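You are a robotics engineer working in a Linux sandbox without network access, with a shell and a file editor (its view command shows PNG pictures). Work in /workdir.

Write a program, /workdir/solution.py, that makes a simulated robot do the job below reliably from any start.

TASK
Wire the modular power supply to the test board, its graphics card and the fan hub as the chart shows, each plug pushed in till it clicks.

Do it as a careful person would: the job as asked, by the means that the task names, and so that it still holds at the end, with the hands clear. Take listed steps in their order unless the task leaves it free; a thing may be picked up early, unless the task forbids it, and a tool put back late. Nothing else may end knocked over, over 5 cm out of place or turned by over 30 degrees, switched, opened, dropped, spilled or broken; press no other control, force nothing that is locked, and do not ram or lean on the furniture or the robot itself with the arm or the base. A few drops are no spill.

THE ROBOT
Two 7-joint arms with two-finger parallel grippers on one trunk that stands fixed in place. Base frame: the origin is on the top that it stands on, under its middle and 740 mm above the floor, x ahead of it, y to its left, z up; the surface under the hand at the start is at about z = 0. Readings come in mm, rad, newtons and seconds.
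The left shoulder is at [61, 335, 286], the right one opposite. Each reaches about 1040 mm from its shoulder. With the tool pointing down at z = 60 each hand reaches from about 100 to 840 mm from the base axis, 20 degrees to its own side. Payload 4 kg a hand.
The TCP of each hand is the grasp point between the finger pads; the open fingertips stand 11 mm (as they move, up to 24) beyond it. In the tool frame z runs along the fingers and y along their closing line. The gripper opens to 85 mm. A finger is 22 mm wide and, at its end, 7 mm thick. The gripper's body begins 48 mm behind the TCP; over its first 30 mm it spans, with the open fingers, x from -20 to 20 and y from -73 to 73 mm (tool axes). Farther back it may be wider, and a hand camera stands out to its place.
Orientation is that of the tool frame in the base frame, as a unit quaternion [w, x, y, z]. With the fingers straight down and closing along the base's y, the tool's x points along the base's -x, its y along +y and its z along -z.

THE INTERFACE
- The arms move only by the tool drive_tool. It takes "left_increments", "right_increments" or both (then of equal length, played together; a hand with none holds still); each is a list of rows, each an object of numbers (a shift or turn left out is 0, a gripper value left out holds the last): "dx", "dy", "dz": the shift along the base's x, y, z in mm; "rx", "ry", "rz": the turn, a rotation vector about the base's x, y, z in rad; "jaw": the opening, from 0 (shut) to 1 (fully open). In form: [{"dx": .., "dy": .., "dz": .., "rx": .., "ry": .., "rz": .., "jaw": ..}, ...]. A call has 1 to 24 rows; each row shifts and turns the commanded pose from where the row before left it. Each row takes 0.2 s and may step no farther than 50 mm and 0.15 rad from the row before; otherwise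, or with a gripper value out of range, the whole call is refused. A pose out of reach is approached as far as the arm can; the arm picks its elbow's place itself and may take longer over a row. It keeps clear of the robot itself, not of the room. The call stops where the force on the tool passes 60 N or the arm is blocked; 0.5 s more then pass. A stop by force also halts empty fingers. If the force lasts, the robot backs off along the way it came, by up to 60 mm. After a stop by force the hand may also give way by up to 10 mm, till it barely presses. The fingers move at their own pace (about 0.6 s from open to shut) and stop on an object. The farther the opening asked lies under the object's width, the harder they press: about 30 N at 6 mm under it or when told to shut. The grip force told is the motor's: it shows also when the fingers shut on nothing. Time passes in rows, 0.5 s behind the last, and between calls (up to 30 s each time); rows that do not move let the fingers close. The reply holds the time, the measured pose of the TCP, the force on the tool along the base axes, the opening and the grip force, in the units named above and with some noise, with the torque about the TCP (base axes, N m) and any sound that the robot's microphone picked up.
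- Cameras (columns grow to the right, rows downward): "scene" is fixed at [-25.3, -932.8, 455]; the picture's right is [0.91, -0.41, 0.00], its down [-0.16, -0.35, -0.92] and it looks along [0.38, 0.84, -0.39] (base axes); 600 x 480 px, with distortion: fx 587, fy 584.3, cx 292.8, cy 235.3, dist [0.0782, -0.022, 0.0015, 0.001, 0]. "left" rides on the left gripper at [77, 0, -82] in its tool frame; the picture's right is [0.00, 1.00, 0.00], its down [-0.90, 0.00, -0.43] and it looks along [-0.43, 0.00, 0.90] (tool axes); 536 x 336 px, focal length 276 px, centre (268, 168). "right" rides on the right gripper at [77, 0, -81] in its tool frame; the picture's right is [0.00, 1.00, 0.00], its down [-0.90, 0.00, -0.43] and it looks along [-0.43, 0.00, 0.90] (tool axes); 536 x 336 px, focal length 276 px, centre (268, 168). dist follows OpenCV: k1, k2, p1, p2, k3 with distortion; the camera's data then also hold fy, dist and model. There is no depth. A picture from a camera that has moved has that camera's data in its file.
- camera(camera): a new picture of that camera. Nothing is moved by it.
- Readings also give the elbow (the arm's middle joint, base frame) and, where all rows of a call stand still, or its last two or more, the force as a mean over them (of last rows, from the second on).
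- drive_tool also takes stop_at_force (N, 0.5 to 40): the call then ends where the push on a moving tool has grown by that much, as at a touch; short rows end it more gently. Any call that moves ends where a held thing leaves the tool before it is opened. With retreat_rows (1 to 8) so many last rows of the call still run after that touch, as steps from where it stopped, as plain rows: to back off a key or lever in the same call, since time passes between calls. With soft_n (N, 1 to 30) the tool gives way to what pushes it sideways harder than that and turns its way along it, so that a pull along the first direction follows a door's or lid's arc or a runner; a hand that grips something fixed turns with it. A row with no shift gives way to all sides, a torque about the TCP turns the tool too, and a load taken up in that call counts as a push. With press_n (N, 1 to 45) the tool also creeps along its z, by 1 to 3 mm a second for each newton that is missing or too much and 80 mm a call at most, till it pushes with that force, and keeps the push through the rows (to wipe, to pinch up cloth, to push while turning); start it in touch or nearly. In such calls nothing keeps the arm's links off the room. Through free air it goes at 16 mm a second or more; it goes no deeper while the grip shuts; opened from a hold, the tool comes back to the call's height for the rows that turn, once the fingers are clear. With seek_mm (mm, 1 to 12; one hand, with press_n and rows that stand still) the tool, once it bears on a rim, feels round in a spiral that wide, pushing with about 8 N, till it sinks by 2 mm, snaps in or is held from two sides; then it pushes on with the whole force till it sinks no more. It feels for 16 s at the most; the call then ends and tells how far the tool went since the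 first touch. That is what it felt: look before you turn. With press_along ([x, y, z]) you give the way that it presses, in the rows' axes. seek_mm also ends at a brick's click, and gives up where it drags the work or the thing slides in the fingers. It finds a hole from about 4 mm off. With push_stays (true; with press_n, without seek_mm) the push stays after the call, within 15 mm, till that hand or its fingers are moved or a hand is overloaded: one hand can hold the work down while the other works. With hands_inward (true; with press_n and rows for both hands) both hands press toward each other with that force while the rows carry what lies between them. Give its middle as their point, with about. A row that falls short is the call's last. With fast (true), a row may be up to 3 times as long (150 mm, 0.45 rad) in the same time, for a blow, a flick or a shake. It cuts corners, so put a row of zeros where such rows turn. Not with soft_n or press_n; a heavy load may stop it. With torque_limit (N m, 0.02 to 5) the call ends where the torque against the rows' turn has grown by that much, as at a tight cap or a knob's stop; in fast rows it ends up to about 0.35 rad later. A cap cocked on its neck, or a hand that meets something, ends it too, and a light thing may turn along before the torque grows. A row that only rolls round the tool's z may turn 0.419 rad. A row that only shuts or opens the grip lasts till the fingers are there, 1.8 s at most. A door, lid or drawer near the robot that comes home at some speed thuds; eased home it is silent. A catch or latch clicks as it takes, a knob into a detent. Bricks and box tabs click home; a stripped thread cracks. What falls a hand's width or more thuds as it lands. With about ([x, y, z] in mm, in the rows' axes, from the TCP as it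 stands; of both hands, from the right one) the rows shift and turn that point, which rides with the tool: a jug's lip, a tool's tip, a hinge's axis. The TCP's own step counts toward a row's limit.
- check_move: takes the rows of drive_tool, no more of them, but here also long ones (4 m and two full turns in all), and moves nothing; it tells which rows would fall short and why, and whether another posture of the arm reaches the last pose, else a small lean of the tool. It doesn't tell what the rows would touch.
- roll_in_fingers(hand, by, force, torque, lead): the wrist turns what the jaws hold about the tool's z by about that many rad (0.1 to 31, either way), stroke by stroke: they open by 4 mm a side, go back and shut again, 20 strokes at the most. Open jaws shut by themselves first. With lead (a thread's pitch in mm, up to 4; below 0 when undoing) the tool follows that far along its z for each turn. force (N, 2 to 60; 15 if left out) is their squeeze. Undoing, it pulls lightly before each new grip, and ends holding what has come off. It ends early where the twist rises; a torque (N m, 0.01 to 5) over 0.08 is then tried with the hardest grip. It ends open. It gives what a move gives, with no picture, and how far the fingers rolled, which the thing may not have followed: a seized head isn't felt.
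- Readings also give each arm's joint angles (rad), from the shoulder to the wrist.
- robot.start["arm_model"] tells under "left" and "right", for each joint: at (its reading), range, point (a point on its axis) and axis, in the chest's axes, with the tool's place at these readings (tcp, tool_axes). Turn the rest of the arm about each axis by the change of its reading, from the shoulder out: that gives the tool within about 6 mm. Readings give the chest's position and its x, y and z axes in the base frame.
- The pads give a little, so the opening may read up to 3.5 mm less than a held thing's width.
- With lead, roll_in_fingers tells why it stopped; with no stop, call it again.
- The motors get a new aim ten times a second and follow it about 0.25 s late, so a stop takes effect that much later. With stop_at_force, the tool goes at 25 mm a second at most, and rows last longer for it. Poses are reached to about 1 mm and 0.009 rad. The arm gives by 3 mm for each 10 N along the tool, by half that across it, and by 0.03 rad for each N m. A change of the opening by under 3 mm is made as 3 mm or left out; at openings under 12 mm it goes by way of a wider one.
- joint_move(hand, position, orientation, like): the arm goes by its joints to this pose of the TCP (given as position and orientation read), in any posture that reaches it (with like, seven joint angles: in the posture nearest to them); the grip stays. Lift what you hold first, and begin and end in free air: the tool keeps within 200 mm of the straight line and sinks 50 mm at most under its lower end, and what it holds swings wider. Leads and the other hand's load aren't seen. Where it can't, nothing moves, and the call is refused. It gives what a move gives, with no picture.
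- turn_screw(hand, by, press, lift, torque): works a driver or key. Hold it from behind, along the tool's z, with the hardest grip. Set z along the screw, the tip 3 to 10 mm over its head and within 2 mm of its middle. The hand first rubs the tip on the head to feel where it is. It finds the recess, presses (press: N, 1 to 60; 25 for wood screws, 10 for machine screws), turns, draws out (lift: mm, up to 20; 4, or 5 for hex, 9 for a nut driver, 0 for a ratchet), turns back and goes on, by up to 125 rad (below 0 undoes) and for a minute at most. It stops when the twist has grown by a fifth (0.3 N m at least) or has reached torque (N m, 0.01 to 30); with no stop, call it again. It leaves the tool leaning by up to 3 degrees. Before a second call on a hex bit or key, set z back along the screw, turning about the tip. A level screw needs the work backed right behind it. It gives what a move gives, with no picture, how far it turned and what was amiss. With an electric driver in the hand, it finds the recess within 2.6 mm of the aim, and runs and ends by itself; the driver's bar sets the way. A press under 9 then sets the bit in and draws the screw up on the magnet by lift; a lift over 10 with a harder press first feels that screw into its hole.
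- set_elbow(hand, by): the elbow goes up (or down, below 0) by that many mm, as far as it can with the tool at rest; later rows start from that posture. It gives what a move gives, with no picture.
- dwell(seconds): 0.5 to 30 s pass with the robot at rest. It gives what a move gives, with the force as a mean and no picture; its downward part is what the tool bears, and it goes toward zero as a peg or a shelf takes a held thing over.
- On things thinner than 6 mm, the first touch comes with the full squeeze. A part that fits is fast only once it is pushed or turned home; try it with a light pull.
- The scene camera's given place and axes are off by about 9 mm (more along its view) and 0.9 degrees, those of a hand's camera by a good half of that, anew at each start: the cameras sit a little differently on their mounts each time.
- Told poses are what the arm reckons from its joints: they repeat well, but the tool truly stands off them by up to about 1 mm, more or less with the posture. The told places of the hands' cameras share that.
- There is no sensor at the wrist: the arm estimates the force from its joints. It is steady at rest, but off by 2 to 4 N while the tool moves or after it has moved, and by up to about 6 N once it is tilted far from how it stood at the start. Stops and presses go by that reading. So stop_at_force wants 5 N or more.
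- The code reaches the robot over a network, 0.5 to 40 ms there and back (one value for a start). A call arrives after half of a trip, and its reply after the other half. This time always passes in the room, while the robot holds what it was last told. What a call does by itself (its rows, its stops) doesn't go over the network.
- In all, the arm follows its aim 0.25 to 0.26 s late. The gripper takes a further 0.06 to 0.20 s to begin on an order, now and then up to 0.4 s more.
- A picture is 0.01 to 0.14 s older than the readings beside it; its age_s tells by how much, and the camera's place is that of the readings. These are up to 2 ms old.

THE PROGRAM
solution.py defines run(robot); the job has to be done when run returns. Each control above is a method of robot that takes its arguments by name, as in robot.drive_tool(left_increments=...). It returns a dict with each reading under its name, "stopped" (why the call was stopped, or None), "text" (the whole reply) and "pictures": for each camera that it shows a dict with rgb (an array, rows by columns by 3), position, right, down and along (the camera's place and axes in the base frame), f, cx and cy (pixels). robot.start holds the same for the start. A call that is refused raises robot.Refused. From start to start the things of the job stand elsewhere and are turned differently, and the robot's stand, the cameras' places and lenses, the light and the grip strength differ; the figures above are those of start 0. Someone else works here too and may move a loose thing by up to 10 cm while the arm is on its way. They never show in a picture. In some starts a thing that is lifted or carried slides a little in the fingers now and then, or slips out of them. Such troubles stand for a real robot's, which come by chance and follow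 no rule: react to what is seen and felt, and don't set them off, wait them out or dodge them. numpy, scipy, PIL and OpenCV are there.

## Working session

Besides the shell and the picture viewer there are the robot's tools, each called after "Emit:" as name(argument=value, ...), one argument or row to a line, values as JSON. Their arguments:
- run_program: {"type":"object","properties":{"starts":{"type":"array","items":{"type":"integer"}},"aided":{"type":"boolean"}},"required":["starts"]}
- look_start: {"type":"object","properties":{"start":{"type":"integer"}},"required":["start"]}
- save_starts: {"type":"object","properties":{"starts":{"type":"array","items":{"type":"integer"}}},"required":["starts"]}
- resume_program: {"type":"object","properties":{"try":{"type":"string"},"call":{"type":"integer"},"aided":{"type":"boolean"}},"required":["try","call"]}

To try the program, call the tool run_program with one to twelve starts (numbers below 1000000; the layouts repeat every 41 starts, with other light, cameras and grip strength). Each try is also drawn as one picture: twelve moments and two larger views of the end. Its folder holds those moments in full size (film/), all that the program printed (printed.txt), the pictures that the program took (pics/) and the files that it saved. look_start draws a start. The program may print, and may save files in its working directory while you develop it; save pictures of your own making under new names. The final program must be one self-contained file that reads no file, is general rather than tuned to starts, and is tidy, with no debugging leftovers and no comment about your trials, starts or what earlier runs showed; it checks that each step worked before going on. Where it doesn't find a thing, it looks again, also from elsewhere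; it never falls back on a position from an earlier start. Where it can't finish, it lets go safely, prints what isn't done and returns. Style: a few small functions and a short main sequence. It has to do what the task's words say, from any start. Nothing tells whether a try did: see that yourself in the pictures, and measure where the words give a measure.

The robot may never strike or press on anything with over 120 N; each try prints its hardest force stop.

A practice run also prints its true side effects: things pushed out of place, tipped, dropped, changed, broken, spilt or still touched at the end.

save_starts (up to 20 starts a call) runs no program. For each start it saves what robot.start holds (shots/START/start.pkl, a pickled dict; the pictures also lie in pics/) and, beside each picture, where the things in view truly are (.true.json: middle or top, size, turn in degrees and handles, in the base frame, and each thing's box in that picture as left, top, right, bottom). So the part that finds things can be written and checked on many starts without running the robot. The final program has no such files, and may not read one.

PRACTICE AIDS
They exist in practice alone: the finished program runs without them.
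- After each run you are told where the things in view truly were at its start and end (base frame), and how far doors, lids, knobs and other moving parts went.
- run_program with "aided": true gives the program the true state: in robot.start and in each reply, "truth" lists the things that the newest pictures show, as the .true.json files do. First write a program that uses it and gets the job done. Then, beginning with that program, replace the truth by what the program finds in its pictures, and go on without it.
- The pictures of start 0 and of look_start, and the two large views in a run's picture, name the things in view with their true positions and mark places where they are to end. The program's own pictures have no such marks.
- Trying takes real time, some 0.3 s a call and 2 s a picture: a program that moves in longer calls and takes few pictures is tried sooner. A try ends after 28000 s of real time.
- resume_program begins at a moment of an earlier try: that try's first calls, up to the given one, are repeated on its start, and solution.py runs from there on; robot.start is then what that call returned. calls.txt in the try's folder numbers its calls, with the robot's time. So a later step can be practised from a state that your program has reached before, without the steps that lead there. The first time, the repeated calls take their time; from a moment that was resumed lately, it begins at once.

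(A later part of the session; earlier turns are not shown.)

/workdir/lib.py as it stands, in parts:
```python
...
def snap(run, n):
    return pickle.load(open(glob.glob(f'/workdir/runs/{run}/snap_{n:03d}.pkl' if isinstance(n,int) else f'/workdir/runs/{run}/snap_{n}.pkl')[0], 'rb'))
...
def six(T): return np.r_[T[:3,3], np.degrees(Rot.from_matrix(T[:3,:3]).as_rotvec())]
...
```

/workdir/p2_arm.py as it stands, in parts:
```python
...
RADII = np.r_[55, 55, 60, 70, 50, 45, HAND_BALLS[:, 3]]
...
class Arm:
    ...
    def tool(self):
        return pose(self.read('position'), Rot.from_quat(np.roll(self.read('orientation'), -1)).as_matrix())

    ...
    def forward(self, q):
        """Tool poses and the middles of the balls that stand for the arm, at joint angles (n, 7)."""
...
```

```bash
cd /workdir && for r in 016_start3 016_start10 016_start17; do echo == $r; grep -B2 -A2 REFUSED runs/$r/log.txt | cut -c1-170; done; grep -c leant runs/016*/log.txt; sed -n '/#78 /,/#89 /p;/#198 /,/#210 /p' runs/016_start3/log.txt | cut -c1-170; grep -m1 '#94' runs/016_start3/log.txt;  grep -m1 '#215' runs/016_start3/log.txt
```

```text
== 016_start3
    #84 snap 18 left
    #85 jm r 129.3 [367.4, -240.1, 243.7] e 0.4 q [-0.9, 0.9, -2.0, 2.1, 0.9, 1.3, 2.5] dq 0.06 F [0.7, 0.1, -0.5] w 63.5  
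    REFUSED joint_move it found no way there; nothing moved
    #87 dr r 131.6 [342.4, -91.2, 138.1] F [1.1, 1.6, 0.4] T [-0.22, 0.07, 0.07] w 63.5 0.1   
    #88 snap 19 right
--
 fixture test board [311.2 122.7   0.    0.    0.   -0.1] [-9.1  0.7 -0.   0.   0.   0.2] [0.33 0.41]
    #110 jm l 177.6 [335.3, 28.5, 241.2] e 0.7 q [1.3, 0.2, 0.1, 2.0, 0.8, 0.9, 1.4] dq 0.08 F [0.7, 1.0, -3.4] w 66.5  
    REFUSED joint_move it found no way there; nothing moved
    #112 dr l 179.5 [342.0, 145.9, 308.8] F [2.9, -0.8, -2.4] T [0.12, 0.11, 0.06] w 66.5 0.0   
    #113 jm l 181.3 [313.1, 243.2, 325.0] e 0.7 q [1.0, -0.1, 0.3, 2.0, 0.3, 1.3, 2.4] dq 0.04 F [3.4, 0.1, -1.9] w 66.5  
--
    #146 snap 29 right
    #147 jm l 235.4 [336.7, 198.0, 257.7] e 0.6 q [1.1, -0.0, 0.4, 2.1, 0.4, 1.0, 2.1] dq 0.12 F [1.7, -0.4, -2.7] w 66.5  
    REFUSED joint_move it found no way there; nothing moved
    #149 dr l 237.3 [306.7, 51.1, 170.3] F [2.0, -1.1, -3.2] T [0.1, 0.08, 0.09] w 66.5 0.0   
    #150 snap 30 left
== 016_start10
    #90 dr r 125.4 [403.7, -106.3, 121.9] F [-0.4, -0.2, 1.0] T [0.15, -0.06, -0.02] w 66.7 0.0   
seated black power supply 125.4
    REFUSED joint_move it found no way there; nothing moved
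    #92 dr r 127.6 [430.4, -61.5, 225.2] F [-10.7, 3.0, -2.6] T [-0.23, 0.07, 0.33] w 66.4 0.0   
    #93 jm r 129.3 [335.6, -82.3, 100.3] e 0.9 q [-0.1, 0.7, -0.5, 2.0, -0.4, 0.8, 2.2] dq 0.04 F [0.1, -0.9, 0.0] w 66.7  
    REFUSED joint_move it found no way there; nothing moved
    #95 dr r 130.6 [389.6, -70.4, 111.1] F [-29.1, 0.0, -6.8] T [-0.26, -0.85, 0.29] w 62.9 0.1   
    #96 snap 17 right
    #97 jm r 132.6 [329.4, -117.7, 63.0] e 0.6 q [-0.0, 0.7, -0.5, 2.1, -0.2, 0.6, 2.0] dq 0.02 F [0.4, 2.2, 0.5] w 66.7  
    REFUSED joint_move it found no way there; nothing moved
    #99 dr r 134.5 [376.3, -7.6, 158.1] F [-2.3, -0.7, 0.7] T [-0.03, -0.05, -0.07] w 66.4 0.1   
    REFUSED joint_move it found no way there; nothing moved
    #101 dr r 135.7 [390.3, -8.7, 130.6] F [-24.0, 8.1, 27.1] T [0.05, -2.49, 0.88] w 67.2 1.6   
    #102 snap 18 right
 fixture test board [360.1  73.3   0.    0.    0.   -0.3] [ 0.4  1.9  0.   0.   0.  -0.5] [0.38 0.52]
    REFUSED joint_move it found no way there; nothing moved
Traceback (most recent call last):
  File "solution.py", line 536, in call
== 016_start17
seated black power supply 114.9
    #78 jm r 116.9 [387.7, -98.5, 85.6] e 0.6 q [-1.9, -0.7, -2.2, 2.0, 2.3, -0.9, -0.3] dq 0.09 F [0.9, -1.4, 0.2] w 66.3  
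    REFUSED joint_move it found no way there; nothing moved
    #80 dr r 118.6 [348.4, -91.8, 48.9] F [1.0, -1.0, -1.2] T [0.1, 0.18, -0.19] w 66.3 0.0   
    REFUSED joint_move it found no way there; nothing moved
    #82 dr r 120.5 [367.4, -63.5, 83.9] F [-4.4, -1.0, -3.4] T [0.16, -0.2, -0.18] w 65.5 0.1   
    #83 jm r 122.7 [394.8, -49.4, 127.3] e 0.3 q [-1.8, -0.6, -2.1, 2.2, 1.8, -0.7, -1.6] dq 0.09 F [0.0, -1.1, -1.0] w 66.3  
    REFUSED joint_move it found no way there; nothing moved
    #85 dr r 124.2 [375.7, -27.0, 110.3] F [1.7, -2.6, 1.3] T [0.03, 0.34, 0.19] w 66.3 0.1   
    #86 jm r 126.3 [352.4, -14.6, 94.8] e 0.6 q [-1.7, -0.6, -2.3, 2.3, 1.6, -0.4, -2.6] dq 0.08 F [2.2, -1.7, -0.9] w 66.3  
runs/016_start10/log.txt:0
runs/016_start17/log.txt:0
runs/016_start3/log.txt:0
    #78 jm r 116.7 [327.2, -227.9, 344.8] e 0.5 q [-0.8, 0.6, -1.5, 1.6, 0.2, 1.6, 1.4] dq 0.05 F [1.0, 1.9, -0.7] w 63.5  
    #79 jm r 118.7 [288.4, -263.8, 345.0] e 0.2 q [-1.1, 0.6, -1.9, 1.8, 0.3, 1.6, 1.8] dq 0.07 F [1.1, 0.9, -0.7] w 63.5  
    #80 jm r 120.6 [260.4, -299.9, 340.2] e 0.5 q [-1.4, 0.6, -2.3, 2.0, 0.4, 1.6, 2.2] dq 0.11 F [2.2, 0.0, -0.7] w 63.5  
    #81 jm l 123.0 [272.5, -60.4, 125.9] e 0.7 q [1.3, 0.5, 0.0, 1.9, 0.5, 0.7, 1.4] dq 0.01 F [0.1, -1.2, -3.1] w 52.4  
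    #82 jm l 126.0 [309.3, -58.1, 62.9] e 0.2 q [1.6, 0.7, 0.2, 2.0, 1.2, 0.6, 0.6] dq 0.01 F [0.5, -0.6, -2.4] w 52.4  
    #83 jm l 127.0 [309.5, -57.9, 37.5] e 0.5 q [1.6, 0.8, 0.2, 2.0, 1.3, 0.6, 0.5] dq 0.01 F [1.6, -0.5, 0.4] w 52.4  
    #84 snap 18 left
    #85 jm r 129.3 [367.4, -240.1, 243.7] e 0.4 q [-0.9, 0.9, -2.0, 2.1, 0.9, 1.3, 2.5] dq 0.06 F [0.7, 0.1, -0.5] w 63.5  
    REFUSED joint_move it found no way there; nothing moved
    #87 dr r 131.6 [342.4, -91.2, 138.1] F [1.1, 1.6, 0.4] T [-0.22, 0.07, 0.07] w 63.5 0.1   
    #88 snap 19 right
  refit black [335.4 -56.6  29.6] [ 0 -3  0] [ 1.2  1.4 -0.4 -0.  -3.5  0.3] 0.37 0.22 | truth-est [-0.3 -1.4  1. ] yaw 1.0 tilt 92 z [24.0, 39.0]
    #89 dr l 132.9 [335.0, -60.3, 40.2] F [-3.5, -1.7, -2.9] T [0.05, -0.59, -0.01] w 52.4 36.8   
    #198 snap 39 right
  refit blue [ 294.3 -400.5   28.5] [22 -2  1] [ 0.9 -0.  -1.8  0.5 -0.6  0.1] 0.33 0.36 | truth-est [-0.7  0.3  1.9] yaw 22.0 tilt 90 z [25.0, 39.0]
    #199 jm r 313.1 [282.9, -404.8, 79.9] e 0.2 q [0.5, 0.5, 0.9, 2.4, 2.6, -0.6, 1.2] dq 0.03 F [1.6, -0.9, -0.5] w 22.8  
    #200 jm r 315.6 [295.8, -314.5, 80.3] e 0.4 q [0.6, 0.4, 0.6, 2.4, 2.8, -0.6, 0.6] dq 0.02 F [1.0, -1.4, -0.8] w 22.8  
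    #201 jm r 317.4 [308.6, -222.8, 79.6] e 1.0 q [0.8, 0.5, 0.6, 2.2, 2.7, -0.7, 0.2] dq 0.01 F [2.1, -0.9, -0.4] w 22.8  
    #202 jm r 319.1 [321.2, -132.3, 80.5] e 0.6 q [0.9, 0.6, 0.5, 2.1, 2.7, -0.8, -0.1] dq 0.02 F [1.4, -1.6, -1.0] w 22.8  
    #203 jm r 320.0 [321.8, -132.4, 54.8] e 0.8 q [0.9, 0.6, 0.5, 2.1, 2.6, -0.7, -0.1] dq 0.01 F [1.1, -1.2, -0.2] w 22.8  
    #204 snap 40 right
    #205 jm l 322.9 [479.0, 242.4, 362.7] e 0.8 q [0.8, -0.1, 0.2, 2.0, 0.8, 0.8, 2.7] dq 0.05 F [0.2, 0.2, -2.3] w 66.5  
    #206 jm l 324.6 [525.4, 110.3, 383.0] e 0.4 q [0.8, 0.0, 0.1, 2.0, 1.0, 0.5, 2.8] dq 0.06 F [1.5, 1.0, -0.5] w 66.5  
    #207 jm l 326.3 [498.8, -34.7, 384.4] e 1.2 q [0.8, 0.1, 0.1, 2.0, 1.1, 0.1, 2.8] dq 0.07 F [1.8, -0.2, -1.5] w 66.5  
    #208 jm l 329.1 [334.7, -73.3, 129.4] e 0.5 q [0.7, 0.5, -0.0, 2.1, 1.8, -0.4, 2.6] dq 0.04 F [2.3, -0.9, 0.7] w 66.5  
    #209 snap 41 left
  refit blue [ 331.8 -132.8   31.1] [0 1 0] [-1.4  0.2  1.6 -0.2  0.9  0.5] 0.26 -0.15 | truth-est [ 0.2 -0.2 -0.3] yaw 0.0 tilt 88 z [26.0, 41.0]
    #210 dr r 330.5 [347.2, -131.7, 54.4] F [-12.6, 1.4, 0.2] T [-0.13, -0.83, 0.41] w 22.8 36.7   
    #94 dr l 153.2 [349.8, -56.2, 41.6] F [-6.1, -0.5, -0.2] T [-0.06, 0.24, -0.32] w 52.8 36.7 {'press_n': 14, 'press_along': [1.0, 0.0, 0.0], 'seek_mm': 4}  {'the left tool went since the first touch': [3.6, 1.3, 2.4]}
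    #215 dr r 346.9 [360.6, -132.5, 55.6] F [0.5, -1.1, -1.1] T [0.2, 0.07, -0.16] w 22.8 36.4 {'press_n': 14, 'press_along': [1.0, 0.0, 0.0], 'seek_mm': 4} stopped in row 5 (right hand): it sank and bears again, or is held from two sides; the commanded pose is now t {'the right tool went since the first touch': [2.3, -1.9, 1.4]}
```

```bash
cd /workdir && ls runs/016_start3 | head -30; ls runs/016_start3/film; head -20 runs/016_start3/calls.txt | cut -c1-200; grep -E 'option|plug|handover|refit|depth' runs/016_start17/log.txt | cut -c1-150
```

```text
calls.txt
film
film.png
log.txt
notes.pkl
pics
printed.txt
snap_000.pkl
snap_001.pkl
snap_002.pkl
snap_003.pkl
snap_004.pkl
snap_005.pkl
snap_006.pkl
snap_007.pkl
snap_008.pkl
snap_009.pkl
snap_010.pkl
snap_011.pkl
snap_012.pkl
snap_013.pkl
snap_014.pkl
snap_015.pkl
snap_016.pkl
snap_017.pkl
snap_018.pkl
snap_019.pkl
snap_020.pkl
snap_021.pkl
snap_022.pkl
00_0s.png
01_28s.png
02_49s.png
03_76s.png
04_100s.png
05_121s.png
06_161s.png
07_191s.png
08_239s.png
09_302s.png
10_368s.png
11_452s.png
1 1.2 s joint_move
2 2.7 s joint_move
3 3.8 s joint_move
4 3.9 s camera
5 5.3 s joint_move
6 6.9 s joint_move
7 8.3 s joint_move
8 8.3 s camera
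9 9.7 s joint_move
10 11.2 s joint_move
11 12.4 s joint_move
12 12.4 s camera
13 14.9 s joint_move
14 14.9 s camera
15 17.1 s joint_move
16 17.1 s camera
17 18.5 s joint_move
18 20.2 s joint_move
19 21.3 s joint_move
20 21.3 s camera
  plug black [ 418.1 -298.7    6. ] [25 -1  1] 0.06 0.25 0.83 | truth-est [ 1.6  0.9 -0.8] yaw 25.0 tilt 90 z [0.0, 14.0]
  plug black [ 382.3 -220.9    7.2] [  25   -2 -178] 0.06 0.23 0.67 | truth-est [ 0.6 -1.5 -2. ] yaw 25.0 tilt 90 z [0.0, 14.0]
  plug black [ 415.4 -303.8   23.7] [ 10 -33  55] 0.03 0.11 0.52 | truth-est [ -3.3  -7.7 -11.7] yaw 25.0 tilt 90 z [0.0, 14.0]
  option right (52.4, 0) [-1. -0.  0.] 18.6 4.8 23.2
  option right (52.4, 10) [-1.  -0.  -0.2] 20.3 4.8 24.1
  option right (52.4, 0) [1. 0. 0.] 18.6 8.8 25.1
  option right (52.4, 10) [1.  0.  0.2] 20.3 9.6 26.6
  option right (52.4, -10) [-1.  -0.   0.2] 19.0 14.3 32.4
  refit black [ 418.1 -298.7    5.6] [24 -2 -1] [ 0.  -0.  -0.4 -1.  -0.3 -1.2] 0.29 0.62 | truth-est [ 1.6  0.7 -0.3] yaw 25.0 tilt 90 z [0.0, 14.0]
  refit black [ 419.5 -298.3   27.9] [24 -3 -1] [ 1.5  0.6 -2.5 -1.1 -1.1 -0.5] 0.33 0.44 | truth-est [0.3 1.  1.5] yaw 25.0 tilt 90 z [25.0, 38.0]
  refit black [ 381.2 -108.8   31.8] [1 2 1] [-2.  -0.5  1.7  0.9  1.7  1.2] 0.25 0.29 | truth-est [ 0.7  2.  -0. ] yaw 0.0 tilt 87 z [26.0, 43.0]
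 touch depth 2.3
 depth 4.3
 depth 8.6
  plug black [414.8 -59.3   6.1] [-13   0   3] 0.06 0.2 0.89 | truth-est [-1.1  0.  -1. ] yaw -13.0 tilt 90 z [0.0, 14.0]
  plug black [418.9 -43.9  38.6] [ 92 -31 167] 0.27 0.22 -0.11 | truth-est [-18.2 -18.6  14.5] yaw -13.0 tilt 90 z [0.0, 14.0]
  plug black [419.6 -80.6  32.4] [ 51 -31 -33] 0.23 0.07 0.39 | truth-est [-10.1 -18.4  -2.1] yaw 0.0 tilt 91 z [24.0, 39.0]
    choice = plan_pick(cell, job, *find_plugs(cell, job.colour, job.near))
    raise Trouble(f'no hand can get at the {job.colour} plug')
<run_path>.Trouble: no hand can get at the black plug
```

```bash
cd /workdir && cat ms.py; cat > t9.py <<'E'
from lib import *
class C: pass
def arms(s):
    c=C(); c.last=dict(s['reading']); c.last['pictures']={n:dict(position=[0,0,0],right=[1,0,0],down=[0,1,0],along=[0,0,1]) for n in ('left','right')}
    c.left,c.right=Arm(c,'left'),Arm(c,'right'); return c
for run,n in (('016_start3',19),('016_start3',30),('016_start3',41),('016_start10',17),('016_start10',18)):
    s=snap(run,n); c=arms(s)
    a=c.left.forward(c.left.joints)[1][0]; b=c.right.forward(c.right.joints)[1][0]
    g=norm(a[:,None]-b,axis=-1)-RADII[:,None]-RADII
    k=np.argsort(g.ravel())[:4]
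    print(run,n,[(int(i//18),int(i%18),round(g.ravel()[i])) for i in k], s['reading']['left_contact_force'], s['reading']['right_contact_force'])
    print('  L',six(c.left.tool).round(),c.left.tool[:3,2].round(2),c.left.tool[:3,0].round(2),' R',six(c.right.tool).round(),c.right.tool[:3,2].round(2),c.right.tool[:3,0].round(2))
E
python t9.py; python ms.py 016_start3 "[18,19,29,30,40,41]" 3 0.9
```

```text
import sys
exec(open('/workdir/lib.py').read())
run=sys.argv[1]; ns=eval(sys.argv[2]); cols=int(sys.argv[3]); sc=float(sys.argv[4]) if len(sys.argv)>4 else 1
ims=[]
for n in ns:
    im=(255*(snap(run,n)['pic']['rgb']/255.)**0.75).astype(np.uint8); im=cv2.resize(im,None,fx=sc,fy=sc,interpolation=cv2.INTER_AREA)
    cv2.putText(im,str(n),(3,14),0,.5,(255,255,0),1); ims.append(im)
mont(ims,cols,'/workdir/v/a.png')
016_start3 19 [(11, 9, 37), (11, 7, 41), (12, 7, 43), (6, 9, 50)] [1.5, -0.5, 0.5] [1.1, 1.6, 0.4]
  L [310. -58.  38.  -0. 140.   0.] [ 0.64  0.01 -0.77] [-0.77  0.   -0.64]  R [ 342.  -91.  138. -105.  124.   23.] [ 0.04  0.38 -0.92] [-0.16 -0.91 -0.38]
016_start3 30 [(10, 11, 23), (8, 12, 27), (10, 7, 30), (10, 12, 34)] [2.0, -1.1, -3.2] [0.0, 0.1, -1.3]
  L [307.  51. 170. -15. 153.  -4.] [ 0.44 -0.   -0.9 ] [-0.88 -0.19 -0.43]  R [ 347.   26.   97. -110.  109.   32.] [-0.01  0.53 -0.85] [ 0.   -0.85 -0.53]
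016_start3 41 [(9, 11, 14), (7, 12, 19), (10, 7, 19), (9, 12, 21)] [2.3, -0.9, 0.7] [0.6, -1.7, -0.1]
  L [335. -73. 129. 127.  77. -21.] [ 0.04 -0.55 -0.83] [ 0.47  0.74 -0.47]  R [ 322. -132.   55.   -0. -169.    2.] [-0.18 -0.02 -0.98] [-0.98  0.01  0.18]
016_start10 17 [(10, 7, 25), (10, 9, 35), (8, 7, 41), (8, 9, 60)] [31.0, -1.2, 9.5] [-29.1, 0.0, -6.8]
  L [ 457.  -26.  128.   -4. -151.   59.] [-0.3  -0.66 -0.69] [-0.95  0.15  0.27]  R [ 390.  -70.  111.  -71. -131.  -37.] [-0.17  0.6  -0.78] [-0.49  0.64  0.6 ]
016_start10 18 [(15, 7, 6), (15, 9, 12), (11, 7, 14), (15, 6, 19)] [26.4, -9.4, -22.5] [-24.0, 8.1, 27.1]
  L [ 444.  -28.  108.   -7. -148.   57.] [-0.37 -0.63 -0.68] [-0.93  0.21  0.31]  R [390.  -9. 131.  95. 150.  10.] [ 0.09  0.08 -0.99] [-0.43  0.9   0.04]
```

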